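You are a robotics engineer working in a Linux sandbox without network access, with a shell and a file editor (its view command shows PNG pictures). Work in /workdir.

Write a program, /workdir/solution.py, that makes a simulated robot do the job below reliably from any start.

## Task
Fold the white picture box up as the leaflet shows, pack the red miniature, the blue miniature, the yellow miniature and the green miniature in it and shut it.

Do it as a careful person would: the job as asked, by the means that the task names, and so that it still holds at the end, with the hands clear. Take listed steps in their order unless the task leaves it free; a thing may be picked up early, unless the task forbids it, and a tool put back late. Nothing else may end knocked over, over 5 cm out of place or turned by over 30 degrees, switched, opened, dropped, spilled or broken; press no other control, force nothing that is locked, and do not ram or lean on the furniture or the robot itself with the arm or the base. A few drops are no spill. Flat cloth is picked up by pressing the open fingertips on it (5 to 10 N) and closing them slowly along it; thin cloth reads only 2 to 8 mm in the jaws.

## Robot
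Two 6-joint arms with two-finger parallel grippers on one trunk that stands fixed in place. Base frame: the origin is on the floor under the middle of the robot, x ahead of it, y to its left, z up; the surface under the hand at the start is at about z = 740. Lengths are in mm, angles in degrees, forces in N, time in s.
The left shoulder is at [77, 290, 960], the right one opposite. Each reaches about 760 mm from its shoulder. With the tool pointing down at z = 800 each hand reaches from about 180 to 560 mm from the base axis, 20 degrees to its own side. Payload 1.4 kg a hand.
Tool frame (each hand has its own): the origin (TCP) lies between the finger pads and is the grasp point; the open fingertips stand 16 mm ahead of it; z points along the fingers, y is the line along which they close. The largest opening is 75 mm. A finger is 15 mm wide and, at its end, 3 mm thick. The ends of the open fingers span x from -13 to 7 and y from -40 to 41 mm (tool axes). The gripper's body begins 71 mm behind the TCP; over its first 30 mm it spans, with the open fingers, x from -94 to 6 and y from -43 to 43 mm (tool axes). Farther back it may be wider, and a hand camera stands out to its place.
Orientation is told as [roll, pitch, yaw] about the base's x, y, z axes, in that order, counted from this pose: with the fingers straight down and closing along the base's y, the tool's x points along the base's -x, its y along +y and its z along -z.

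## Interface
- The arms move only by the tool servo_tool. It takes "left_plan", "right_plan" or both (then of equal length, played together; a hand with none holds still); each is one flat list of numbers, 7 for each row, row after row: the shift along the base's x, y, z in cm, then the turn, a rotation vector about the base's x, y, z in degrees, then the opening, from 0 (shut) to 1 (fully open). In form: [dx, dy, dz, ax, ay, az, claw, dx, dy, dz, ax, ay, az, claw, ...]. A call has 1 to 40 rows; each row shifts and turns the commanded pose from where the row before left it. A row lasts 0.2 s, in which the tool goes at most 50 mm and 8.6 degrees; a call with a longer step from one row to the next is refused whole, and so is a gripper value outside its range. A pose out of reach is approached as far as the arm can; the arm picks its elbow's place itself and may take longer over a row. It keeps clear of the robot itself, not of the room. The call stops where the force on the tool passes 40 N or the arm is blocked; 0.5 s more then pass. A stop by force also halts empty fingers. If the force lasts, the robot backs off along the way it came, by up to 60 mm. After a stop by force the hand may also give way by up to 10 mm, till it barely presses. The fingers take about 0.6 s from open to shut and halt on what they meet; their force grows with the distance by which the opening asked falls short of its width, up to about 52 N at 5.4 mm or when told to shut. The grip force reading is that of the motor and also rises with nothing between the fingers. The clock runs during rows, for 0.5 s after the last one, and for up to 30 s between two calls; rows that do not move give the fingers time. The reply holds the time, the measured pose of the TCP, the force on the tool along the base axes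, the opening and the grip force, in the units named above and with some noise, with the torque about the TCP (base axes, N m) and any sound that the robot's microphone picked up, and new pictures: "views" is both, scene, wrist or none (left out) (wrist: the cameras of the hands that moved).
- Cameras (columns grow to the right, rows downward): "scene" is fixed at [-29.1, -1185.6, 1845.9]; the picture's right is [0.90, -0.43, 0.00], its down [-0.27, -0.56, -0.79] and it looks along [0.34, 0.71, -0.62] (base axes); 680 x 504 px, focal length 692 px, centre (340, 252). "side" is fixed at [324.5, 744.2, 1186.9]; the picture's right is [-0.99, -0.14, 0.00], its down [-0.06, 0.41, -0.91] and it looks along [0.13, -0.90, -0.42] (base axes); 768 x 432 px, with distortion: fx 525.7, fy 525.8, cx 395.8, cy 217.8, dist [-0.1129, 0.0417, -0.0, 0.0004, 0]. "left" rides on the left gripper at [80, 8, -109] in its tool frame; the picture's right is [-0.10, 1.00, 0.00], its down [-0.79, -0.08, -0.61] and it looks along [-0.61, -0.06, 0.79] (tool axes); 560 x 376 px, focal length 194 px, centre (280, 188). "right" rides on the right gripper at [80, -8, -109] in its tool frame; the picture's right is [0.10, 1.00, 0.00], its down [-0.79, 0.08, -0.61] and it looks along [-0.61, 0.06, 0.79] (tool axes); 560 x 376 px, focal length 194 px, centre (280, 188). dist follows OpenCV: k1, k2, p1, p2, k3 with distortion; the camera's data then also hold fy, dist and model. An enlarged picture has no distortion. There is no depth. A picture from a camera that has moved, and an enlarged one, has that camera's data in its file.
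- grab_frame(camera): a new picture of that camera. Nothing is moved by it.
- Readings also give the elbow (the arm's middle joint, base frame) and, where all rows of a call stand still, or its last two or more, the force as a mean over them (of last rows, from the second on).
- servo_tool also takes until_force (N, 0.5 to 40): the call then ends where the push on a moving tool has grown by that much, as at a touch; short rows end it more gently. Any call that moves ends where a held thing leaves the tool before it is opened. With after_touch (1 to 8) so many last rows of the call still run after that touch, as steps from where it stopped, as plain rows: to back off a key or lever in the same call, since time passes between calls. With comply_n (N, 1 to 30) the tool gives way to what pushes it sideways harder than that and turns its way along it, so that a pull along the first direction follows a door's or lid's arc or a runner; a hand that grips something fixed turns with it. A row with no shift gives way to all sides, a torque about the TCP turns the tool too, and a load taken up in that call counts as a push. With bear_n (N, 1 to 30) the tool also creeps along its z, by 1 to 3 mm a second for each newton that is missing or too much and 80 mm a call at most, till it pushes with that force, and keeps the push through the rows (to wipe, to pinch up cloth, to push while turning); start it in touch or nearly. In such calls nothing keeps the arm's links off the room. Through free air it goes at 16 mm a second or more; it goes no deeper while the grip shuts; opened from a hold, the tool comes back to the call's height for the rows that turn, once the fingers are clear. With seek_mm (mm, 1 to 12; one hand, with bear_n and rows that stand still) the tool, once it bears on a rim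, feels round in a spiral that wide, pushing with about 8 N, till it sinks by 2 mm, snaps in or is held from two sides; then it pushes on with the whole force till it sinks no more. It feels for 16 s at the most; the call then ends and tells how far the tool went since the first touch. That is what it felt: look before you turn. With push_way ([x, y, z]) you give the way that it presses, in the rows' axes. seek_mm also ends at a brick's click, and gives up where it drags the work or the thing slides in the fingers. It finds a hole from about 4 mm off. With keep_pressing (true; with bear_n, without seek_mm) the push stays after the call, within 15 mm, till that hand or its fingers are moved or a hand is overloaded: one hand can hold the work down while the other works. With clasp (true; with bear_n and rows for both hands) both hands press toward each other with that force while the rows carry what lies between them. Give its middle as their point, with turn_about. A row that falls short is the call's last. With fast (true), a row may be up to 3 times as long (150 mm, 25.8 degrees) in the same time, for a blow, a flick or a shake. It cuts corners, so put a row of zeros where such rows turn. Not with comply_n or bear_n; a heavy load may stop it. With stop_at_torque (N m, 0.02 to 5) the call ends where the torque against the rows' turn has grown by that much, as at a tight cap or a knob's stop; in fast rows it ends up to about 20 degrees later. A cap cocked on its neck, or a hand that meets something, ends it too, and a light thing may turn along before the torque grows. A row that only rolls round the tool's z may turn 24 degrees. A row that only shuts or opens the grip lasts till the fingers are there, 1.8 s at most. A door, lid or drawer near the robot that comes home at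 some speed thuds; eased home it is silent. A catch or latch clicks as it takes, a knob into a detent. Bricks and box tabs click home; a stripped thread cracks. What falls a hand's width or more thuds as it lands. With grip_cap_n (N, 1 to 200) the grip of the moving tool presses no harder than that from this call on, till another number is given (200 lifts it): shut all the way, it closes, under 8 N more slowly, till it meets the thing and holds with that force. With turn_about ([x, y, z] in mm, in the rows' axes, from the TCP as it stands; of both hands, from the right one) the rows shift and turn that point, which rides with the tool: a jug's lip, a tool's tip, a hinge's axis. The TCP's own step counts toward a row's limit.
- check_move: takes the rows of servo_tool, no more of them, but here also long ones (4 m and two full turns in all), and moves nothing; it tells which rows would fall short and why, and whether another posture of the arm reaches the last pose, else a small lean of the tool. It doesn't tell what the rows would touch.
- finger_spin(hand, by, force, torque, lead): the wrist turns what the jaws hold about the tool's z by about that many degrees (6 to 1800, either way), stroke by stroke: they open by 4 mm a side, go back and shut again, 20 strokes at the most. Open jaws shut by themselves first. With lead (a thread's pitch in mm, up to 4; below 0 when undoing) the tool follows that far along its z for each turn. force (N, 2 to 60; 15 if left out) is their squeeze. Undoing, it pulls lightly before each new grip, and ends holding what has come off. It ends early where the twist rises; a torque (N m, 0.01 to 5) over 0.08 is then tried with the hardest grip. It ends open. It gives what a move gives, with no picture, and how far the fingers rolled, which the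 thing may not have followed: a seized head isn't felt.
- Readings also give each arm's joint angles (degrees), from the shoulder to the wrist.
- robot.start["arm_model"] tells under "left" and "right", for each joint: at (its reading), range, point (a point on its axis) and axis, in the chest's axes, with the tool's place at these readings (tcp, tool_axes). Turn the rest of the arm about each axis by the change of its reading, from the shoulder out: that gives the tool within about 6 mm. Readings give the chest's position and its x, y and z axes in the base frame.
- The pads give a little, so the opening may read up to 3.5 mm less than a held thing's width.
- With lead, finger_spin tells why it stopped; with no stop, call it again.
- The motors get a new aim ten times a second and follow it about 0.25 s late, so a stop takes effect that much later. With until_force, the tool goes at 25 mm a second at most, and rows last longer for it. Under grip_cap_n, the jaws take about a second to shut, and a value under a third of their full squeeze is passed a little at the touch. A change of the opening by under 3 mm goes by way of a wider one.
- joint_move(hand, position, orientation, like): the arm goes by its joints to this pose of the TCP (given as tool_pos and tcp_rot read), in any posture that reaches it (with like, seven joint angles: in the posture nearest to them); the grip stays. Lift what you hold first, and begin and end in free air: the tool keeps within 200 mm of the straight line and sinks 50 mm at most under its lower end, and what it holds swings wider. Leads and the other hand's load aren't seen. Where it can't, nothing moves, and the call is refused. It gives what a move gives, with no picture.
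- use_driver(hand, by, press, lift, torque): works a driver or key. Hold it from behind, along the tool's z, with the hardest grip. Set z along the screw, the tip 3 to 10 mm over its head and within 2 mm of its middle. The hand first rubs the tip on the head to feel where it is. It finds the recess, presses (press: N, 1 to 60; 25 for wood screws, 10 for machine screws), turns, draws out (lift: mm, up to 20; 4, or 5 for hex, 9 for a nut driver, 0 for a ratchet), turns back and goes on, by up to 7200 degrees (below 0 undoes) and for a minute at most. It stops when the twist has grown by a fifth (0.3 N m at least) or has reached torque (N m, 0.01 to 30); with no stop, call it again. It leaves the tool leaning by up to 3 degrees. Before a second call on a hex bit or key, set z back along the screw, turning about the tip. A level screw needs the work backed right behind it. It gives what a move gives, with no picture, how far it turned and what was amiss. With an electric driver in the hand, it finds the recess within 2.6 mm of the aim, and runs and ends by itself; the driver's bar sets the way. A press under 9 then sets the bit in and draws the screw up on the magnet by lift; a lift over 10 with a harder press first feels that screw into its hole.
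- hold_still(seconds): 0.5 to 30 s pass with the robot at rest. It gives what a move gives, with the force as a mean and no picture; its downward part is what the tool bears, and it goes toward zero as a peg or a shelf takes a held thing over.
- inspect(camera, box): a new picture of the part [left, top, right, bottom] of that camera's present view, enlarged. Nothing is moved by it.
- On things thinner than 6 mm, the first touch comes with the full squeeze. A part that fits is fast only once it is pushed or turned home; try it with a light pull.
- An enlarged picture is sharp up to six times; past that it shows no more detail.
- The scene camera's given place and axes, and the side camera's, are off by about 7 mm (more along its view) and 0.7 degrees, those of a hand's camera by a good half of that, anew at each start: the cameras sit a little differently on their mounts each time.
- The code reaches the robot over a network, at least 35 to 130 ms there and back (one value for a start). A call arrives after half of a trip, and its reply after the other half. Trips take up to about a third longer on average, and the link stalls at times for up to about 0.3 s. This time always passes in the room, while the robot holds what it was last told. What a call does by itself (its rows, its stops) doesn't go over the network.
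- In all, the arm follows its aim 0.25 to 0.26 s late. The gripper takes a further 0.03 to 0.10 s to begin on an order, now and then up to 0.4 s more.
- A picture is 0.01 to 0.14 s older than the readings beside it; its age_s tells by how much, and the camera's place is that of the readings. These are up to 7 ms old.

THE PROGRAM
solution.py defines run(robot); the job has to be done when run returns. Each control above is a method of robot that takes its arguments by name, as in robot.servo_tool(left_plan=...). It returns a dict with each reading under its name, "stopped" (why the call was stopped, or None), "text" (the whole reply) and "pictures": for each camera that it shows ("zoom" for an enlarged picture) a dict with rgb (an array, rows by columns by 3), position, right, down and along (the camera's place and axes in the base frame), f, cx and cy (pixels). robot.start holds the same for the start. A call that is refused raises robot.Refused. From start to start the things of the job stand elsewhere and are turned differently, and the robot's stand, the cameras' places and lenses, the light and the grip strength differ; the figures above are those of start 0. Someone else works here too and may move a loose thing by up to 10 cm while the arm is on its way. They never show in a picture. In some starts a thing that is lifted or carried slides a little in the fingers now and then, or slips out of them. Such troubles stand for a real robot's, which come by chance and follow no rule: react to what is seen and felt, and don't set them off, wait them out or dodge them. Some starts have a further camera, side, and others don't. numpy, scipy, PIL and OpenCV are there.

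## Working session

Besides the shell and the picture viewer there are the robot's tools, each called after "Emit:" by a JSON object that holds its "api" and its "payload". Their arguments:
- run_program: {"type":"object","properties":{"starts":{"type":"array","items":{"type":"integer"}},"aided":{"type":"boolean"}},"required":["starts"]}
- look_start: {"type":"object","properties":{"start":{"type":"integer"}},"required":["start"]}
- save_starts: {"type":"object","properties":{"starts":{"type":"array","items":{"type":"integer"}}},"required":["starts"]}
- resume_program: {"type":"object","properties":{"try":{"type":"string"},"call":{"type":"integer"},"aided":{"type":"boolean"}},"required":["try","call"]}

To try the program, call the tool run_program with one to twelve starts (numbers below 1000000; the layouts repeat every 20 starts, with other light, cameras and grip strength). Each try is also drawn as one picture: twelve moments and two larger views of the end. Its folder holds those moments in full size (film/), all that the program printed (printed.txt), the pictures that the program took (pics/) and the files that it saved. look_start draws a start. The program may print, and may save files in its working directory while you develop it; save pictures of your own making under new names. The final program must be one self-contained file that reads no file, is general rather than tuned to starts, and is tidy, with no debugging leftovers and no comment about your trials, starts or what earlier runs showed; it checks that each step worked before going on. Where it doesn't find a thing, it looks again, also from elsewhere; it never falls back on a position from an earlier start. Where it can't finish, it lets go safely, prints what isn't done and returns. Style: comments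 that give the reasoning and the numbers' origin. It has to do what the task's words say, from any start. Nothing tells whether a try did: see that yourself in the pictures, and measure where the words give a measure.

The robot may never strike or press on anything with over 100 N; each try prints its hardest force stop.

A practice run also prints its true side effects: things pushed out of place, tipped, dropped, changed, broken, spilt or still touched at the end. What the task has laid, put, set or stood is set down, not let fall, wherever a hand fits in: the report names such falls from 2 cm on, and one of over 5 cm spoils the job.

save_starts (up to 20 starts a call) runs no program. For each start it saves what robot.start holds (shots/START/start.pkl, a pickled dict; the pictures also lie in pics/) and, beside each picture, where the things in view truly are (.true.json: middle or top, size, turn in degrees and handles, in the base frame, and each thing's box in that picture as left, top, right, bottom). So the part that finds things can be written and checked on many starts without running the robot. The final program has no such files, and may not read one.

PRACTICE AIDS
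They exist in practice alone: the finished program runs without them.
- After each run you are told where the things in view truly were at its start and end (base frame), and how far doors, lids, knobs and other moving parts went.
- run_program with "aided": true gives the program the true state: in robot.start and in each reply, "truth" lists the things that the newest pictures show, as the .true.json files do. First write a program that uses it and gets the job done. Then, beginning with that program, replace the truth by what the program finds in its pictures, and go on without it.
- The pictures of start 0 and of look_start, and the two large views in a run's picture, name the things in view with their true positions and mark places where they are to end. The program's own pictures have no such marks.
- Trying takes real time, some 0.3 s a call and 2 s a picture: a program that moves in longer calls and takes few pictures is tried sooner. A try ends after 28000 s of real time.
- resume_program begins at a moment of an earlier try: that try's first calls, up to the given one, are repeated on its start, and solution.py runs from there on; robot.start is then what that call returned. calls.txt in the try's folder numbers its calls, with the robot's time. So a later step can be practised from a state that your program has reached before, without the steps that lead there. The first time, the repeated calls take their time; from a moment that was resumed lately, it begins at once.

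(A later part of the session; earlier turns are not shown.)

```bash
cd /workdir; sed -n 1,520p src/job.py
```

```text
CLEAR = 75.0
FRONT = ('front', 'top', 'inner')
HEEL = vec(6, 0, 16)
ROLL_X = -40
SLOTS = vec((39, -32), (-39, -32), (39, 32), (-39, 32))
REACH = {'side': 39.0, 'wing': 30.5, 'flap': 32.6, 'inner': 36.4}


class Trouble(Exception):
    pass


def sin(degrees):
    return np.sin(np.radians(degrees))


def cos(degrees):
    return np.cos(np.radians(degrees))


def sprung(angle):
    return max(0.0, 0.6 * (angle - 15))


class Pinch:
    def __init__(self, job, arm, name, along, lean):
        self.job, self.arm, self.name = job, arm, name
        i = BLANK.names.index(name)
        self.axis = BLANK.axis[i]
        self.out = np.cross(UP, self.axis)
        self.reach = REACH[name.rstrip('+-')]
        self.hinge = BLANK.pivot[i] + np.abs(self.axis) * along + UP * CARD / 2
        own = arm.own
        self.upright = turn(-own * lean, 0, 0) @ turn(0, 0, -own * 90) @ DOWN if self.out[0] else turn(0, -lean, 0) @ DOWN
        self.corner = -6 * np.sign(np.round(self.upright[2, 0], 3))
        self.inward = -np.sign(self.upright[:, 1] @ self.out)

    def R(self, roll):
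        return self.job.heading() @ turn(self.axis * roll) @ self.upright

    def anchor(self, opening):
        return vec(self.corner, self.inward * opening / 2, 16)

    def spot(self, inset, height=0.0):
        return self.job.place(*(self.hinge - self.out * inset + UP * height))

    def force(self, down):
        return vec(down / 4 * max(0, 1 - self.roll / 30) * (self.out[0] < 0), 0, -down)

    def aim(self, inset, opening, roll):
        self.inset, self.opening, self.wide, self.roll = inset, opening, opening, roll
        return self

    def straddle(self, angle, shift=0.0):
        inset = (-1.5 if angle < 16 else 3) + shift
        return self.aim(inset, inset + self.reach * cos(angle) + 6, -0.5)

    def target(self, height):
        return self.spot(self.inset, height), self.R(self.roll), self.anchor(self.opening)

    def land(self, down, both=False):
        self.arm.settle().to(*self.target(10), step=8).to(*self.target(0), step=3)
        self.foot = self.anchor(0 if both else self.opening)
        self.arm.to(point=self.foot, push=self.force(down))

    def ease(self):
        excess = np.linalg.norm(self.arm.force()) - 31
        if excess > 0:
            self.arm.to(point=self.foot, push=self.arm.push * (1 - excess / np.linalg.norm(self.arm.push)))

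    def bite(self, force, lift=0.0):
        arm = self.arm
        if not arm.wait(1, claw=arm.opening() - 5.5).go():
            return False
        for k in range(9):
            self.job.trace(arm)
            if arm.grip() > force:
                break
            if k > 2 and lift:
                self.opening = arm.opening()
                self.tilt(self.roll + lift, 1)
            if not arm.wait(1, claw=min(arm.claw - 1.05, arm.opening() - 2.2)).go():
                return False
        self.opening = arm.opening()
        return arm.grip() > 5

    def tilt(self, roll, step):
        self.roll = roll
        self.arm.to(R=self.R(roll), point=self.anchor(self.opening), push=self.arm.push, step=step)

    def twist(self, roll, down):
        self.roll = roll
        order = self.arm.claw - (1.05 if self.arm.grip() < 11 else 0)
        self.arm.to(*self.target(0), self.force(down), order, 2)

    def leave(self):
        self.arm.to(point=self.anchor(self.opening), push=-UP * 4, claw=self.wide + 4, step=3)
        self.arm.to(self.spot(5, 6), self.R(3), self.anchor(self.wide + 4), step=7)
        self.job.rise(self.arm)


class Job:
    def __init__(self, robot):
        self.robot, self.rig = robot, Rig(robot)
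        self.left, self.right = self.rig.left, self.rig.right
        self.eye = Tracker(self.rig)
        self.box = self.eye.box
        self.arms = self.left, self.right
        self.tints, self.minis, self.packed, self.board, self.outset = {}, {}, {}, np.zeros((0, 2)), 0

    def heading(self):
        return turn(0, 0, self.box[3])

    def place(self, *point):
        return self.box[:3] + self.heading() @ vec(*point)

    def angle(self, name):
        return self.eye.angles[BLANK.names.index(name)]

    def on(self, name, point, **angles):
        bent = [angles.get(n, a) for n, a in zip(BLANK.names, self.eye.angles)]
        R, t = BLANK.frames(self.box, bent)
        i = BLANK.names.index(name)
        return t[i] + R[i] @ vec(*point)

    def view(self, camera):
        return View(self.robot.grab_frame(camera=camera)['pictures'][camera], self.tints[camera])

    def doubt_lid(self, by=8):
        self.eye.expect(by, back=self.angle('back'), lid=self.angle('lid'))

    def look(self, *arms):
        eye = self.eye
        views = [self.view(arm.name) for arm in arms]
        shots = [eye.take(arm, view) for arm, view in zip(arms, views)]
        eye.loosen(3, 1.5)
        x, P = eye.x.copy(), eye.P.copy()
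        self.looked(shots, None)
        fits = []
        for guess in ('as known', 'front sprung', 'lid moved', 'box moved'):
            eye.x[:], eye.P = x, P.copy()
            if guess == 'front sprung':
                if self.angle('top') < 20 or self.rig.clicks >= 2:
                    continue
                eye.expect(10, front=53, top=40, inner=0.7 * self.angle('inner'))
            if guess == 'lid moved':
                self.doubt_lid(10)
            if guess == 'box moved':
                eye.relocate(*find_box([self.view('scene'), *views], eye.angles, self.box[[0, 1, 3]], (120, 120, 36)))
            score, *rest = eye.fit(shots)
            fits.append((score - 10 * len(fits), *rest))
            _, share, eye.x[:], eye.P = max(fits, key=lambda fit: fit[0])
            if share > GOOD:
                break
        for shot in shots:
            eye.aim(*shot)
        self.looked(shots, fits)
        if share < POOR:
            eye.x[:], eye.P = x, P
            raise Trouble('the box is not to be seen')
        return views

    def sight(self, *arms):
        before = self.box.copy()
        views = self.look(*arms)
        if (np.abs(self.box - before) > (15, 15, 15, 8)).any():
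            raise Trouble('the box has moved')
        return views

    def overview(self, aside=0, ahead=None):
        x, pitch = (np.interp(ahead or self.box[0], (350, 580), span) for span in ((365, 430), (-7, -20)))
        y = aside + (0 if ahead else np.clip(self.box[1] - 30, -30, 40))
        self.gather({arm: (vec(x, arm.own * max(70, arm.own * y + 130), TABLE + 230), turn(0, pitch, 0) @ DOWN, SHUT_TIP, SPAN)
                     for arm in self.arms})
        return self.look(*self.arms)

    def check(self, name, least):
        for aside in (0, 110):
            if self.eye.doubts()[BLANK.names.index(name)] > 6:
                self.let_go()
                self.overview(aside)
        if self.angle(name) < least:
            raise Trouble('the %s stands at %.0f degrees' % (name, self.angle(name)))

    def let_go(self):
        self.rig.go()
        for arm in self.arms:
            if arm.at()[2] < TABLE + CLEAR - 10 or arm.grip() > 5:
                arm.to(step=3).wait(1, claw=min(SPAN, arm.opening() + 22) if arm.opening() > 1 else 0)
                try:
                    p, R = arm.goal()
                    arm.to(p - R[:, 2] * 25, step=10)
                    self.rise(arm)
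                except Unreachable:
                    pass
                arm.go()

    def rise(self, arm, height=CLEAR):
        p, R = arm.goal()
        tip = p + R @ SHUT_TIP
        if tip[2] < TABLE + height - 3:
            arm.to(vec(*tip[:2], TABLE + height), step=20)

    def route(self, arm, place, R, point=SHUT_TIP, claw=None):
        claw = arm.claw if claw is None else claw
        card = np.vstack([dots @ R.T + t for dots, R, t in zip(BLANK.dots, *self.eye.frames())])
        route = Route(arm, self.right if arm is self.left else self.left, np.c_[card, np.zeros(len(card))], max(claw, arm.claw))
        path = route.find(arm.posture(place, R, point))
        self.routed(route, path)
        for q in path:
            arm.swing(q, arm.claw if len(path) > 1 and q is path[0] else claw)
        return arm

    def travel(self, arm, *target, **options):
        for _ in range(3):
            if self.route(arm, *target, **options).go() and np.linalg.norm(arm.pose()[0] - arm.goal()[0]) < 30:
                return
            arm.resync()
        raise Trouble('the %s arm is held up' % arm.name)

    def gather(self, targets):
        for arm in sorted(targets, key=lambda arm: arm.own * (arm.at() - targets[arm][0])[1]):
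            self.travel(arm, *targets[arm])

    def park(self, arm):
        self.travel(arm, vec(330, arm.own * 360, TABLE + 235), DOWN, claw=SPAN)

    def locate(self):
        views = {name: View(self.robot.start['pictures'][name]) for name in ('scene', 'left', 'right')}
        for arm in self.arms:
            self.eye.take(arm, views[arm.name])
        for name, view in views.items():
            view.tint = self.tints[name] = table_tint(view)
        self.box[2] = TABLE
        self.eye.relocate(*find_box(views.values(), self.eye.angles, vec(370, 50, 0), (150, 240, 48)))

    def calibrate(self):
        pictures = {self.left: [], self.right: []}
        views = ((40, 150, 150, -20, 0, -20), (90, 130, 110, -10, -20, -75), (60, 130, 100, -35, 0, 30))
        for ahead, aside, height, roll, pitch, yaw in views:
            for arm, own in ((self.left, 1), (self.right, -1)):
                place = vec(max(self.box[0] + ahead, 340), np.clip(self.box[1] - 60, -60, 60) + own * aside, TABLE + height)
                arm.swing(arm.posture(place, turn(roll * own, pitch, 0) @ turn(0, 0, yaw * own) @ DOWN), SPAN)
            self.rig.go()
            for arm, view in zip(pictures, self.look(*self.arms)):
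                pictures[arm].append(view)
        self.outset = max(0, table_edge(sum(pictures.values(), [])) - 230)
        for arm in pictures:
            self.eye.see_fingers(arm, pictures[arm])

    def stance(self, arm, lean, yaw):
        return self.heading() @ turn(-arm.own * lean, 0, 0) @ turn(0, 0, -arm.own * yaw) @ DOWN

    def press(self, spots, force, lean=15, opening=SPAN, square=True):
        undo = np.eye(3) if square else self.heading().T
        self.gather({arm: (self.place(*spot, 16), undo @ self.stance(arm, lean, 90), HEEL, opening)
                     for arm, spot in spots.items()})
        self.sight(*spots)
        for arm, spot in spots.items():
            arm.settle().to(self.place(*spot, CARD), point=HEEL, step=3).to(point=HEEL, push=-UP * force)
        self.rig.go()

    def lift(self, arm):
        arm.to(step=3)
        self.rise(arm)

    def drag(self, goal):
        spots = {}
        for arm, y in ((self.left, 86), (self.right, -142)):
            spots[arm] = (-82 if self.place(-82, y, 0)[0] > 240 + self.outset else 82, y)
        self.press(spots, 13, lean=18, opening=0, square=False)
        start = {arm: self.place(*spot, CARD) for arm, spot in spots.items()}
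        ways = {arm: (goal[:3] + (*spot, CARD) - start[arm]) * 1.1 for arm, spot in spots.items()}
        extra = {arm: ways[arm] / max(4, np.linalg.norm(ways[arm])) * 6.5 for arm in spots}
        legs = int(max(np.linalg.norm(way) for way in ways.values()) / 60) + 1
        for share in [*(np.arange(1, legs + 1) / legs), 1, 1]:
            for arm in spots:
                arm.to(start[arm] + ways[arm] * share, point=HEEL, push=extra[arm] - UP * 13, step=10)
            self.rig.go()
            for arm in spots:
                extra[arm] = np.clip(extra[arm] + arm.lack(HEEL) * (1, 1, 0), -12, 12)
        for arm in spots:
            arm.to(point=HEEL, push=-UP * 13)
            self.lift(arm)
            arm.wait(1, claw=SPAN)
        self.rig.go()
        self.box[:] = goal
        self.eye.loosen(8, 3)
        self.look(*self.arms)

    def handle(self, height, tipped=0, unfolded=0):
        angle = self.angle('side+') - unfolded
        tip = turn(0, -tipped, 0)
        y = (65 if self.angle('ear+') < 45 else 20) + height * 0.6
        point = vec(-91.5, 0, CARD / 2) + tip @ vec(183 + height * cos(angle), y, height * sin(angle))
        return self.place(*point), self.heading() @ tip @ turn(0, 90 - angle, 0) @ turn(-33, 0, 0) @ turn(0, 0, -90) @ DOWN

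    def take_handle(self):
        self.travel(self.left, *self.handle(55), claw=36)
        self.sight(self.left)
        self.left.settle().to(*self.handle(14), step=8).wait(1, claw=0).go()
        if self.left.opening() < 1:
            raise Trouble('the far side is not in the fingers')

    def leave_handle(self):
        self.left.to(*self.handle(14), step=8).wait(1, claw=30)
        self.rise(self.left)
        self.left.wait(1, claw=SPAN).go()
        self.eye.loosen(5, 2)

    def carry(self, goal):
        self.park(self.right)
        self.take_handle()
        self.left.to(*self.handle(14, 3), step=8)
        self.box[:] = goal
        self.left.to(*self.handle(14, 3), step=12).go()
        self.left.insist(2)
        self.leave_handle()
        self.look(self.left)

    def prise(self):
        self.travel(self.left, *self.handle(55), claw=36)
        self.press({self.right: (-103, -62)}, 20, lean=23, opening=0)
        self.take_handle()
        way = [(tipped, tipped * 0.3) for tipped in range(5, 61, 5)]
        for tipped, unfolded in way:
            self.left.to(*self.handle(14, tipped, unfolded), push=turn(0, -tipped, 0) @ UP * min(2, tipped / 10))
        self.rig.hold(10)
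        self.note('side- side+')
        for tipped, unfolded in way[-2:3:-1]:
            self.left.to(*self.handle(14, tipped, unfolded))
        self.lift(self.right.wait(len(self.left.rows)))
        self.rig.go()
        self.left.to(*self.handle(14, 10), step=8)
        self.leave_handle()
        self.eye.expect(12, **{'side-': 33})

    def room(self, y):
        R, t = BLANK.frames(vec(0, y, 0, 0), self.eye.angles)
        rim = BLANK.rim(R, t, vec(0, 0, 1000))[0]
        level = np.abs(rim[:, 1:2] - self.board[:, 1]) < 10
        return (self.board[:, 0] - rim[:, :1])[level].min(initial=1000)

    def slide(self, x, y, margin):
        goal = vec(min(x + self.outset, self.room(y) - margin - 3), y, self.box[2], 0)
        for tries in range(6):
            if (np.abs(goal - self.box) < (8 + 2 * tries, 25, 9, 4 + tries / 2)).all():
                return
            self.carry(goal) if self.angle('side+') > 65 else self.drag(goal)
        raise Trouble('the blank does not slide into place')

    def lever(self, shift, *hands):
        angle = self.angle(hands[0].name)
        catcher = hands[-1] if angle < 7 else None
        for hand in hands:
            hand.aim(13, hand.reach + 17, -3) if hand is catcher else hand.straddle(angle, shift)
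        self.gather({hand.arm: (*hand.target(hand.reach * sin(angle) + 22), hand.opening) for hand in hands})
        self.sight(*[hand.arm for hand in hands])
        for hand in hands:
            hand.land(23, both=hand is catcher)
        good = self.rig.go()
        for hand in hands:
            self.trace(hand.arm, 1)
            hand.ease()
        good = good and self.rig.go()
        if good and catcher:
            good = catcher.bite(8.5)
            catcher.tilt(3, 1.1)
            self.rig.go()
        for hand in hands:
            if good and hand is catcher:
                hand.arm.wait(1, claw=hand.opening + 7).go()
                hand.straddle(7, shift)
                hand.arm.to(step=3).to(*hand.target(14), claw=hand.opening, step=8, gradually=True).go()
                hand.land(23)
                self.rig.go()
                hand.ease()
                self.rig.go()
            good = good and hand.bite(12.5, 0.4)
        for roll in (5, 10, 16, 24, 32, 41, 50) if good else ():
            for hand in hands:
                hand.twist(roll, np.interp(roll + angle, (20, 50), (23, 10)))
            self.rig.go()
            if max(hand.arm.grip() for hand in hands) < 1:
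                break
            if roll in (10, 50):
                self.probe(hands[0])
        else:
            self.rig.hold(5)
        for hand in hands:
            hand.leave()
        self.rig.go()
        self.eye.expect(12, **{hands[0].name: sprung(max(angle, 7) + hands[0].roll)})

    def overfold(self, hand, final):
        start, arm = self.angle(hand.name), hand.arm
        hand.aim(12, 12 + hand.reach * cos(start) + 8, 0)
        self.travel(arm, *hand.target(hand.reach * sin(start) + 15), hand.opening)
        self.sight(arm)
        hand.land(12)
        arm.wait(1, claw=hand.opening - 8).go()
        for hand.roll, share in ((8, 0.7), (15, 0.5), (22, 0.35), (29, 0.2), (35, 0), (45, 0), (final, 0)):
            hand.opening = max(CARD, hand.wide * share)
            hand.inset = min(hand.inset, max(CARD, hand.opening / 3))
            arm.to(*hand.target(0), hand.force(10), hand.wide * share, 3, True).go()
        self.rig.hold(15)
        self.note(hand.name)
        folded = arm.opening() > 1
        arm.to(hand.spot(CARD), hand.R(20), hand.anchor(CARD), -UP * 4, step=4).go()
        arm.to(hand.spot(10, 2), hand.R(5), hand.anchor(30), claw=30, step=5)
        self.rise(arm)
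        self.rig.go()
        self.eye.expect(4.5 if folded else 12, **{hand.name: 83 if folded else start})

    def crease(self, name):
        far = name == 'side+'
        for shift in (0, 0, 2, -1, 3, 0, 2, -2, 4, 0, 2, -1):
            angle = self.angle(name)
            if angle > 74:
                return
            self.slide(338, 0, 24) if far else self.slide(362, 0, 2)
            if angle < 16 and not far:
                self.prise()
            elif angle < 16:
                self.lever(shift, Pinch(self, self.left, name, 72, 20), Pinch(self, self.right, name, -72, 22))
            else:
                self.park(self.right)
                hand = Pinch(self, self.left, name, 30, 20 if far else 20 + self.outset / 4)
                self.lever(shift, hand) if angle < 33 else self.overfold(hand, 55 if far else 51)
            self.look(self.left)
        self.check(name, 74)

    def fold_far_side(self):
        self.crease('side+')

    def fold_near_side(self):
        self.crease('side-')

    def sweep(self, arm, name, final):
        i = BLANK.names.index(name)
        side, end = np.sign(BLANK.outline[i][0, 0]), np.sign(BLANK.pivot[i, 1])
        R = self.stance(arm, 0, -55)
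        if side > 0:
            R = turn(0, -10, 0) @ R
        def spot(angle, height=0):
            return self.on(name, (side * np.interp(angle, (-10, 25), (117, 108)), end * 126, -6), **{name: angle}) + UP * height
        start = self.angle(name) - 30
        self.eye.expect(6, **{name: self.angle(name)})
        self.travel(arm, spot(start, 45), R, claw=0)
        self.sight(arm)
        arm.settle().to(spot(start), step=8)
        for angle in np.arange(start + 12, final, 12):
            arm.to(spot(angle), step=8)
        arm.to(spot(final)).go()
        arm.insist(3)
        self.rig.hold(10)
        arm.to(spot(120), step=8).to(spot(95), step=8).to(spot(70), step=8).to(spot(70, 50), step=15).go()
        self.eye.expect(10, **{name: 0.6 * final})
        self.look(arm)

    def tuck(self, arm, name, enough):
        final = 158 if name.endswith('+') else 153
        for _ in range(4):
            if self.angle(name) > enough:
                return
            self.sweep(arm, name, final)
            final = min(175, final + (92 - self.angle(name)) / 0.6)
        self.check(name, enough - 5)

    def doubt_sides(self):
        self.eye.expect(4.5, **{name: min(self.angle(name), 80) for name in ('side+', 'side-')})

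    def fold_ears(self):
        self.slide(366, 0, 2)
        for arm, holder, y, pair, enough in ((self.left, self.right, -150, 'ear', 78), (self.right, self.left, 140, 'heel', 84)):
            if min(self.angle(pair + '+'), self.angle(pair + '-')) > enough:
                continue
            self.park(arm)
            self.doubt_sides()
            self.press({holder: (0, y)}, 20)
            for name in (pair + '+', pair + '-'):
                self.tuck(arm, name, enough)
            self.lift(holder)
            self.rise(arm)
            self.rig.go()

    def wall_grip(self, arm, name, y, height, lean, angle=None):
        side, angle = 1 if name.endswith('+') else -1, angle or self.angle(name)
        return (self.on(name, (side * (91.5 + height), y - arm.own * (14 - height) * sin(lean), CARD / 2), **{name: angle}),
                self.heading() @ turn(0, side * (90 - angle), 0) @ self.heading().T @ self.stance(arm, lean, 90))

    def roll_pose(self, front, top, inner, tilt, opening=0):
        return (self.on('inner', (ROLL_X, np.interp(front, (20, 70), (168, 165)), -1), front=front, top=top, inner=inner),
                self.heading() @ turn(-tilt, 0, 0) @ DOWN, vec(0, -opening / 2, 16))

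    def straighten(self):
        self.park(self.right)
        self.take_handle()
        self.left.to(*self.handle(14, unfolded=self.angle('side+') - 96), push=vec(1.2, -0.6, -10), step=3)
        self.rig.hold(12)
        self.note('side+')
        self.eye.expect(3, **{'side+': 84})
        self.leave_handle()

    def open_way(self):
        front, top, inner = (self.angle(name) for name in FRONT)
        front = 4 if front < 12 else front - 6
        def stage(front, top, opening=0):
            bent = front + top + inner
            push = vec(0, -sin(bent), cos(bent)) * np.interp(bent, (90, 115, 160), (2, 7, 8))
            return *self.roll_pose(front, top, inner, np.interp(bent, (90, 155), (55, -6)), opening), self.heading() @ push
        way = [(front, top)] + [(angle, top) for angle in range(15, 91, 15) if angle > front]
        way += [(90, angle) for angle in (15, 30, 45, 60) if top < angle < 68 - inner]
        return stage, way + [(90, 68 - inner), (90, 68 - inner, 18)]

    def curled_way(self):
        def stage(front, opening=SPAN):
            R = self.heading() @ turn(-np.interp(front, (40, 90), (55, 28)), 0, 0) @ DOWN
```

```bash
cd /workdir; sed -n 521,1017p src/job.py
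```

```text
            push = vec(0, -sin(front), cos(front)) * np.interp(front, (45, 90), (1, 6))
            return self.on('front', (ROLL_X, 129.5, -1), front=front), R, vec(0, opening / 2, 16), self.heading() @ push
        return stage, [(10,), (30,), (45,), (60,), (75,), (90,), (90, 43)]

    def raise_front(self, curled):
        arm, holder = self.left, self.right
        stage, (first, *way) = self.curled_way() if curled else self.open_way()
        def grip(height, angle=None):
            return self.wall_grip(holder, 'side-', -45, height, 34, angle)
        back = self.heading() @ vec(0, 35, 0)
        place, R, point, _ = stage(*first)
        self.gather({arm: (place + back + UP * 25, R, point, 2 * abs(point[1])), holder: (*grip(55), SHUT_TIP, 36)})
        self.sight(arm, holder)
        place = stage(*first)[0]
        holder.settle().to(*grip(14), step=8).wait(1, claw=0)
        arm.settle().to(place + back, point=point, step=8).go()
        if holder.opening() < 1:
            raise Trouble('the near side is not in the fingers')
        if self.angle('front') < 12 + 10 * curled:
            holder.to(grip(14)[0] + UP * 25, turn(0, 4, 0) @ grip(14)[1], step=8).go()
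        arm.to(place, point=point, step=8).go()
        holder.to(*grip(14), step=8).to(push=vec(2, 2, -22)).go()
        self.eye.expect(3, front=max(6, self.angle('front')))
        self.look(holder)
        root = vec(0, 0, 30)
        held, origin = holder.at(root), self.box[:3].copy()
        extra = np.zeros(3)
        for angles in way:
            for _ in range(4):
                place, R, point, push = stage(*angles)
                arm.to(place, R, point, push + extra, 2 * abs(point[1]), 6, True).go()
                extra = np.clip(extra + arm.lack(point), -9, 9)
                self.box[:2] = (origin + holder.at(root) - held)[:2]
                if np.linalg.norm(arm.at(point) - place) < 5:
                    break
            if angles[0] == 75:
                holder.to(R=grip(14, 95)[1], point=root, push=holder.push, step=4).go()
            if angles[0] in (45, 75) or angles in way[-2:] or angles[:2] == (90, way[0][-1]): self.note('front top inner ear+ ear- side+ side-')

    def bear_down(self, place, R, point, force, inward=0):
        arm = self.left
        for down in (force, force + 4, force + 8):
            arm.to(place, R, point, self.heading() @ vec(0, -inward, -min(down, 26)), -2 * point[1], 3, True).wait(3).go()
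            if (arm.at(point) - place)[2] < 4:
                break
        return (arm.at(point) - place)[2] < 9

    def free_near_side(self, rows):
        holder = self.right
        holder.to(step=4).wait(1, claw=24)
        self.left.wait(rows).go()
        self.rise(holder)
        holder.to(holder.at() * (1, 1, 0) + (0, -70, TABLE + 90)).go()

    def roll_inner(self, curled):
        arm = self.left
        if not curled:
            self.bear_down(*self.roll_pose(90, 90, 0, 0, 18), 22)
            self.free_near_side(15)
            self.note('front top inner ear+ ear- side+ side-')
        inward = self.heading() @ (vec(0, -5, -4) if curled else vec(0, -1.5, -8))
        for top, tilt, opening in ((68, -7, 18), (68, -7, 43), (72, 14, 43), (78, 13, 34))[3 * curled:]:
            arm.to(*self.roll_pose(90, top, 8, tilt, opening), inward, opening, 4, True).go()
        self.note('front top inner ear+ ear- side+ side-')
        for opening, tilt, force in ((31, 9, 14), (27, 4, 12), (24, 0, 11), (21, 0, 10), (18, 0, 9), (15, 0, 8), (12, 0, 8), (9, 0, 8)):
            pose = self.roll_pose(90, 90, np.degrees(np.arccos((opening - 9) / 23)), tilt, opening)
            if not (self.bear_down(*pose, force / 2, opening / 7) if curled else self.bear_down(*pose, force)):
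                self.note('front top inner ear+ ear- side+ side-')
                return False
            if opening in (27, 18): self.note('front top inner ear+ ear- side+ side-')
            if curled and opening == 15:
                self.free_near_side(1)
        return True

    def lock_tabs(self):
        arm = self.left
        def pose(rock):
            return self.place(ROLL_X, 93.5, 14), self.heading() @ turn(rock, 0, 0) @ DOWN
        for rock, down in ((12, 12), (14, 15), (16, 18)):
            arm.wait(4, claw=6).go()
            if arm.opening() < 7.3:
                return False
            for share in (0.5, 1):
                arm.to(*pose(rock * share), push=-UP * down, claw=6, step=3).wait(4).go()
            self.note('front top inner ear+ ear- side+ side-')
            arm.to(*pose(rock), step=3).go()
            arm.to(*pose(0), claw=14, step=3).go()
            if self.rig.clicks >= 2:
                break
        arm.wait(3, claw=40)
        self.rise(arm)
        self.eye.expect(2, front=90, top=77, inner=103, **{'side+': 89, 'side-': 89, 'ear+': 90, 'ear-': 90})
        self.eye.loosen(5, 2)
        return True

    def seat(self):
        arm = self.left
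        self.park(self.right)
        for x in (0, 40, -40):
            self.travel(arm, self.place(x, 91, 58), self.stance(arm, 0, 90), claw=0)
            self.sight(arm)
            if not self.front_stands():
                break
            arm.settle().to(self.place(x, 91, 44), step=4).to(push=-UP * 28).wait(10).go()
            self.note('front top inner side+')
            self.lift(arm)
            self.rig.go()
            if self.rig.clicks >= 2:
                return True
        return False

    def front_stands(self):
        return self.angle('front') > 78 and self.angle('top') + self.angle('inner') > 160

    def fold_front(self):
        if not self.front_stands():
            self.slide(366, 0, 2)
            self.straighten()
            self.rig.clicks = 0
            curled = self.angle('top') + self.angle('inner') > 80
            self.raise_front(curled)
            if not (self.roll_inner(curled) and self.lock_tabs()):
                self.eye.expect(15, front=45, top=65, inner=25)
                self.eye.loosen(8, 3)
                self.doubt_sides()
                raise Trouble('the inner wall does not roll over')
        if not self.seat():
            self.eye.expect(10, **{name: self.angle(name) for name in FRONT})
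            self.overview()
            if not self.front_stands() or self.angle('top') < 80:
                raise Trouble('the tabs are not in their slots')
        self.eye.expect(1, front=90, top=90, inner=90)

    def front_grip(self, height=16, tipped=0):
        tip = turn(-tipped, 0, 0)
        return self.place(*(vec(0, 98, 0) + tip @ vec(0, -5, height))), self.heading() @ tip @ DOWN

    def holds_front(self):
        return self.left.claw == 6.5 and 6.8 < self.left.opening() < 13

    def take_front(self):
        self.park(self.right)
        self.eye.expect(1, front=90, top=90, inner=90)
        self.travel(self.left, *self.front_grip(60), claw=36)
        self.sight(self.left)
        self.left.settle().to(*self.front_grip(), step=8).wait(1, claw=6.5).to(push=-UP * 14).go()
        if not self.holds_front():
            raise Trouble('the front wall is not in the fingers')

    def stands(self, x, y, yaw):
        return (np.abs(self.box[[0, 1, 3]] - (x, y, yaw)) < (12, 20, 7)).all()

    def hold_at(self, x, y, yaw, lifted=8):
        if not self.holds_front():
            self.take_front()
        if self.stands(x, y, yaw):
            return
        self.left.to(*self.front_grip(16 + lifted, -1), step=8)
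        self.box[[0, 1, 3]] = x, y, yaw
        self.left.to(*self.front_grip(16 + lifted, -1), step=8).to(*self.front_grip(), step=4).to(push=-UP * 14).go()
        self.eye.loosen(6, 3)
        self.look(self.left, self.right)
        if not self.holds_front():
            raise Trouble('the front wall has slipped from the fingers')

    def opened(self):
        return self.angle('back') + self.angle('lid')

    def lid_stands(self):
        return self.opened() > 47 and self.angle('back') > 25

    def raise_lid(self):
        arm, start = self.right, self.opened()
        def pose(bent):
            back = min(bent, 90)
            return (self.on('lid', (0, np.interp(bent, (30, 70), (-332, -295)), -2), back=back, lid=bent - back),
                    self.heading() @ turn(np.interp(bent, (55, 120), (55, 35)), 0, 0) @ DOWN)
        if self.lid_stands():
            return
        self.hold_at(360, 20, 0)
        under = max(1.5, start - 8)
        back = self.heading() @ vec(0, -45, 0)
        self.travel(arm, pose(under)[0] + back + UP * 20, pose(under)[1], claw=0)
        self.sight(arm, self.left)
        place = pose(under)[0]
        arm.settle().to(place + back, step=8)
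        if start < 10:
            self.left.to(*self.front_grip(16, 9), step=3).go()
        arm.to(place, step=8).go()
        self.left.to(*self.front_grip(), step=3).to(push=-UP * 14).go()
        for bent in np.arange(55, under + 3, -5)[::-1]:
            arm.to(*pose(bent), step=20)
        for y, z, force in ((-155, 47, 0), (-139, 53, 3), (-116, 58, 5), (-96, 59, 5)):
            arm.to(self.place(0, y, z), push=self.heading() @ vec(0, force, force / 5), step=8 if force else 20)
        self.rig.hold(10); self.note('back lid top', arm, 'scene')
        for bent in range(90, 126, 5):
            arm.to(*pose(bent), step=20)
        self.rig.hold(3)
        for bent in range(115, 40, -10):
            arm.to(*pose(bent), step=20)
        self.rig.go()
        self.eye.expect(8, back=44, lid=17)
        self.look_at_lid()
        if not self.lid_stands():
            raise Trouble('the lid does not stay up')

    def edge_grip(self, name, point, out, lean, **angles):
        bent = [angles.get(n, a) for n, a in zip(BLANK.names, self.eye.angles)]
        R, t = BLANK.frames(self.box, bent)
        i = BLANK.names.index(name)
        z, x = vec(-out * sin(lean), cos(lean), 0), vec(-out * cos(lean), -sin(lean), 0)
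        return t[i] + R[i] @ vec(*point, CARD / 2), R[i] @ np.c_[x, np.cross(z, x), z]

    def stand_back(self):
        self.travel(self.right, vec(380, -380, TABLE + 190), turn(25, -15, 0) @ DOWN)

    def grip_edge(self, pose, hover):
        self.travel(self.right, *pose(hover), claw=50)
        self.sight(self.right)
        self.right.settle().to(*pose(0), step=10).wait(1, claw=0).go()
        if self.right.opening() < 1:
            self.doubt_lid()
            raise Trouble('the edge of the lid is not in the fingers')

    def fold_wing(self, name):
        arm, side = self.right, 1 if name.endswith('+') else -1
        def pose(angle, off=0):
            return self.edge_grip(name, (side * (110 + off * sin(10)), -285 - off * cos(10)), side, 10, **{name: angle})
        start = self.angle(name)
        if start > 81:
            return
        self.raise_lid()
        self.hold_at(345, 65, -20)
        self.grip_edge(lambda off: pose(start, off), 50)
        for angle in np.arange(start + 10, 150, 7):
            arm.to(*pose(angle))
        arm.to(*pose(152)).go()
        self.rig.hold(15)
        self.note('back lid flap ' + name, arm)
        folded = arm.opening() > 1
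        for angle in range(145, 84, -10):
            arm.to(*pose(angle))
        arm.wait(1, claw=22).to(*pose(85, 55), step=15).go()
        self.eye.expect(2 if folded else 12, **{name: 86 if folded else 45})
        self.look_at_lid()
        self.check(name, 81)

    def look_at_lid(self):
        self.doubt_lid()
        self.stand_back()
        self.look(self.right, self.left)

    def fold_near_wing(self):
        self.fold_wing('wing-')

    def fold_far_wing(self):
        self.fold_wing('wing+')

    def fold_flap(self):
        arm, start = self.right, self.angle('flap')
        def pose(angle, lowered=0, off=0):
            return self.edge_grip('flap', (-off * sin(35), -329 - off * cos(35)), 1, -35, flap=angle,
                                  back=self.angle('back') - lowered)
        if start > 52:
            return
        self.hold_at(335, 20, 20)
        self.grip_edge(lambda off: pose(start, 0, off), 55)
        low = max(0, self.opened() - 36)
        for angle in np.arange(112, start + 4, -8)[::-1]:
            arm.to(*pose(angle, min(low, (angle - start) / 2)))
        self.rig.hold(10)
        self.note('back lid flap', arm)
        folded = arm.opening() > 1
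        for angle in range(104, 63, -8):
            arm.to(*pose(angle, low * np.interp(angle, (64, 104), (0.5, 1))))
        arm.wait(1, claw=30).to(*pose(64, low / 2, 60), step=15).go()
        self.eye.expect(3 if folded else 12, flap=65 if folded else 30, back=self.angle('back') - low / 2)
        self.look_at_lid()
        self.check('flap', 52)

    def put_box(self, x, y):
        if not self.stands(x, y, 0):
            self.hold_at(x, y, 0, 2 if self.packed else 8)
        if self.holds_front():
            self.left.to(step=3).wait(1, claw=36)
            self.rise(self.left)
            self.rig.go()

    def note_mini(self, colour, pose):
        self.minis[colour] = pose
        local = self.heading().T @ (pose[:3] - self.box[:3])
        self.packed.pop(colour, None)
        if np.abs(local[:2]).max() < 80:
            self.packed[colour] = vec(*local[:2], (pose[3] - self.box[3] + 90) % 180 - 90)

    def survey(self):
        missing = set(CHROMA)
        stations = [(0, 580), (0, None), (110, 580), (-110, 580)]
        for station in stations[1::-1] + stations[2:] if self.packed else stations:
            views = self.overview(*station)
            for colour in list(missing):
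                found = [(np.linalg.norm(pose[:3] - view.eye), pose) for view in views
                         for pose in [self.find_mini(view, colour)] if pose is not None]
                if found:
                    self.note_mini(colour, min(found, key=lambda entry: entry[0])[1])
                    missing.remove(colour)
            if not missing:
                return
        for colour in missing - set(self.packed):
            raise Trouble('the %s miniature is not to be seen' % colour)

    def find_board(self):
        self.survey()
        poses = np.array(list(self.minis.values()))
        heading = turn(0, 0, np.median(poses[:, 3]))[:2, :2]
        self.board = np.array([pose[:2] + heading @ (-42.5, y) for pose in poses for y in range(-45, 46, 5)])
        self.row = np.median(poses, 0)

    def find_mini(self, view, colour, floor=BOARD_TOP):
        return find_mini(view, colour, self.eye.frames(), floor)

    def mini_grip(self, pose, tilt, height=0):
        heading = turn(0, 0, pose[3])
        return pose[:3] + heading @ vec(-5 - 0.3 * height, 0, 2 + 6 * sin(tilt) + height), heading @ turn(0, -tilt, 0) @ DOWN

    def reach_for(self, pose, slot):
        poses = pose, vec(*self.place(*slot, CARD), self.box[3])
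        for spare in (15, 4):
            for tilt in range(6, 40, 3):
                for arm in sorted(self.arms, key=lambda arm: -arm.own * pose[1]):
                    try:
                        if min(arm.chain.room(arm.posture(*self.mini_grip(end + (ahead, 0, 0, 0), tilt, height)))
                               for end in poses for height in (0, 70) for ahead in (0, spare)) > 3:
                            return arm, tilt
                    except Unreachable:
                        pass
        raise Trouble('a miniature is out of reach')

    def held(self, arm, colour):
        if not 45 < arm.opening() < 56:
            raise Trouble('the %s miniature is not in the fingers' % colour)

    def pick(self, colour, slot):
        for _ in range(3):
            known = self.minis[colour]
            arm, tilt = self.reach_for(known, slot)
            self.park(self.right if arm is self.left else self.left)
            self.chose(arm, tilt, known)
            self.travel(arm, *self.mini_grip(known, tilt, 50), claw=SPAN)
            pose = self.find_mini(self.look(arm)[0], colour)
            if pose is None:
                break
            self.minis[colour] = pose
            if np.abs(pose - known).max() < 12:
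                arm.settle().to(*self.mini_grip(pose, tilt, 18), step=10).go()
                arm.settle().to(*self.mini_grip(pose, tilt), step=5).wait(1, claw=44).go()
                self.held(arm, colour)
                p, R = arm.pose()
                arm.to(*self.mini_grip(pose, tilt, 58), step=10).go()
                return arm, tilt, R.T @ (pose[:3] - p) * (1, 0, 1)
        raise Trouble('the %s miniature has moved' % colour)

    def free_slot(self):
        def space(slot):
            return min((np.max(np.abs(slot - other[:2]) / (70, 64)) for other in self.packed.values()), default=2)
        return max(SLOTS, key=lambda slot: min(space(slot), 0.95))

    def stow(self, colour):
        slot = self.free_slot()
        arm, tilt, foot = self.pick(colour, slot)
        def over(height):
            return self.place(*slot, CARD + height), self.heading() @ turn(0, -tilt, 0) @ DOWN, foot
        for _ in range(3):
            self.held(arm, colour)
            before = self.box.copy()
            self.travel(arm, *over(60))
            view, = self.look(arm)
            if np.abs(self.box - before).max() < 12:
                break
        self.held(arm, colour)
        p, R = arm.pose()
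        seen = self.find_mini(view, colour, arm.at(foot)[2])
        if seen is not None:
            self.in_hand(R.T @ (seen[:3] - p) - foot)
            foot = R.T @ (seen[:3] - p) * (1, 0, 1)
        arm.settle().to(*over(20), step=8).go()
        arm.settle().to(*over(0), step=3).to(point=foot, push=-UP * 3).go()
        self.note('', arm)
        arm.wait(2, claw=58).to(*over(70), step=10).go()
        self.packed[colour] = vec(*slot, 0)
        self.stowed(colour)

    def pack(self):
        x = max(360, self.row[0] - 172)
        self.put_box(x, np.clip(self.row[1] - 15, max(-80, x - 450), 120))
        self.survey()
        for colour in CHROMA:
            if colour not in self.packed:
                self.stow(colour)
        self.survey()
        if len(self.packed) < len(CHROMA):
            raise Trouble('a miniature lies outside the box')

    def shut(self):
        arm, horn = self.right, self.left
        def pose(bent):
            back = min(bent, 90)
            return (self.on('lid', (0, np.interp(bent, (55, 110), (-305, -235)), -2), back=back, lid=bent - back),
                    self.heading() @ turn(np.interp(bent, (55, 165), (55, 28)), 0, 0) @ DOWN)
        corner = vec(0, -17, 7)
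        def guide(tilt, height=0, drawn=0):
            R = self.heading() @ turn(-tilt, 0, 0) @ DOWN
            return self.place(0, 88.2, 42 + height) - R[:, 2] * drawn, R, corner
        def press(bent, force):
            arm.to(*pose(bent), push=self.heading() @ vec(0, sin(bent), cos(bent)) * force, step=5)
        self.put_box(np.clip(self.box[0], 350, 375), np.clip(self.box[1], 0, 40))
        start = self.opened()
        self.travel(horn, *guide(52, 20), claw=34)
        self.travel(arm, self.on('lid', (0, np.interp(start, (55, 110), (-305, -235)), -30)), pose(start)[1], claw=0)
        self.sight(horn, arm)
        horn.settle().to(*guide(52), step=3).to(point=corner, push=-UP * 3).go()
        for bent in np.arange(start - 10, 135, 6):
            arm.to(*pose(bent), step=15)
        for bent in (140, 148, 155, 160, 164):
            press(bent, 2.5)
        smooth = self.rig.go()
        self.note('back lid flap wing+ wing-', arm)
        if smooth:
            for tilt, force in ((44, 3), (36, 2), (28, 1), (15, 0)):
                horn.to(*guide(tilt), -UP * force, step=3)
            self.rig.go()
            for bent, force in ((167, 5), (170, 7), (172, 9), (174, 10)):
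                press(bent, force)
            smooth = self.rig.go()
            self.note('back lid flap', arm)
        horn.to(*guide(22), step=3).to(*guide(24, 0, 30), step=4).to(*guide(35, 20, 70), step=15).go()
        if smooth:
            press(180, 15)
            smooth = arm.wait(10).go() and 32 < arm.at()[2] - TABLE < 46
            self.note('back lid flap wing+ wing-', arm)
        arm.to(step=3)
        self.rise(arm, 150 if smooth else 260)
        self.rig.go()
        if smooth:
            self.eye.expect(4.5, back=87, lid=93)
            self.eye.expect(2, flap=85)
        else:
            self.eye.expect(10, back=45, lid=40)
        self.overview()
        if self.opened() < 165:
            self.eye.expect(8, flap=60)
            raise Trouble('the lid does not stay shut')

    def attempt(self, step):
        for tries in range(6):
            try:
                if tries:
                    self.let_go()
                    self.overview()
                step()
                return self.rig.go() or True
            except (Trouble, Unreachable) as trouble:
                self.troubled(trouble)
        return False

    def troubled(self, trouble):
        print(trouble)

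    def chose(self, *a):
        pass

    def in_hand(self, off):
        pass

    def looked(self, shots, quality):
        pass

    def stowed(self, colour):
        pass

    def routed(self, route, path):
        pass

    def note(self, name, arm=None, cam=None):
        pass

    def shot(self, *a):
        pass

    def probe(self, hand):
        pass

    def trace(self, arm, force=0):
        pass


STEPS = ['locate', 'calibrate', 'find_board', 'fold_far_side', 'fold_near_side', 'fold_ears', 'fold_front', 'raise_lid', 'fold_near_wing', 'fold_far_wing', 'fold_flap', 'pack', 'shut']
```

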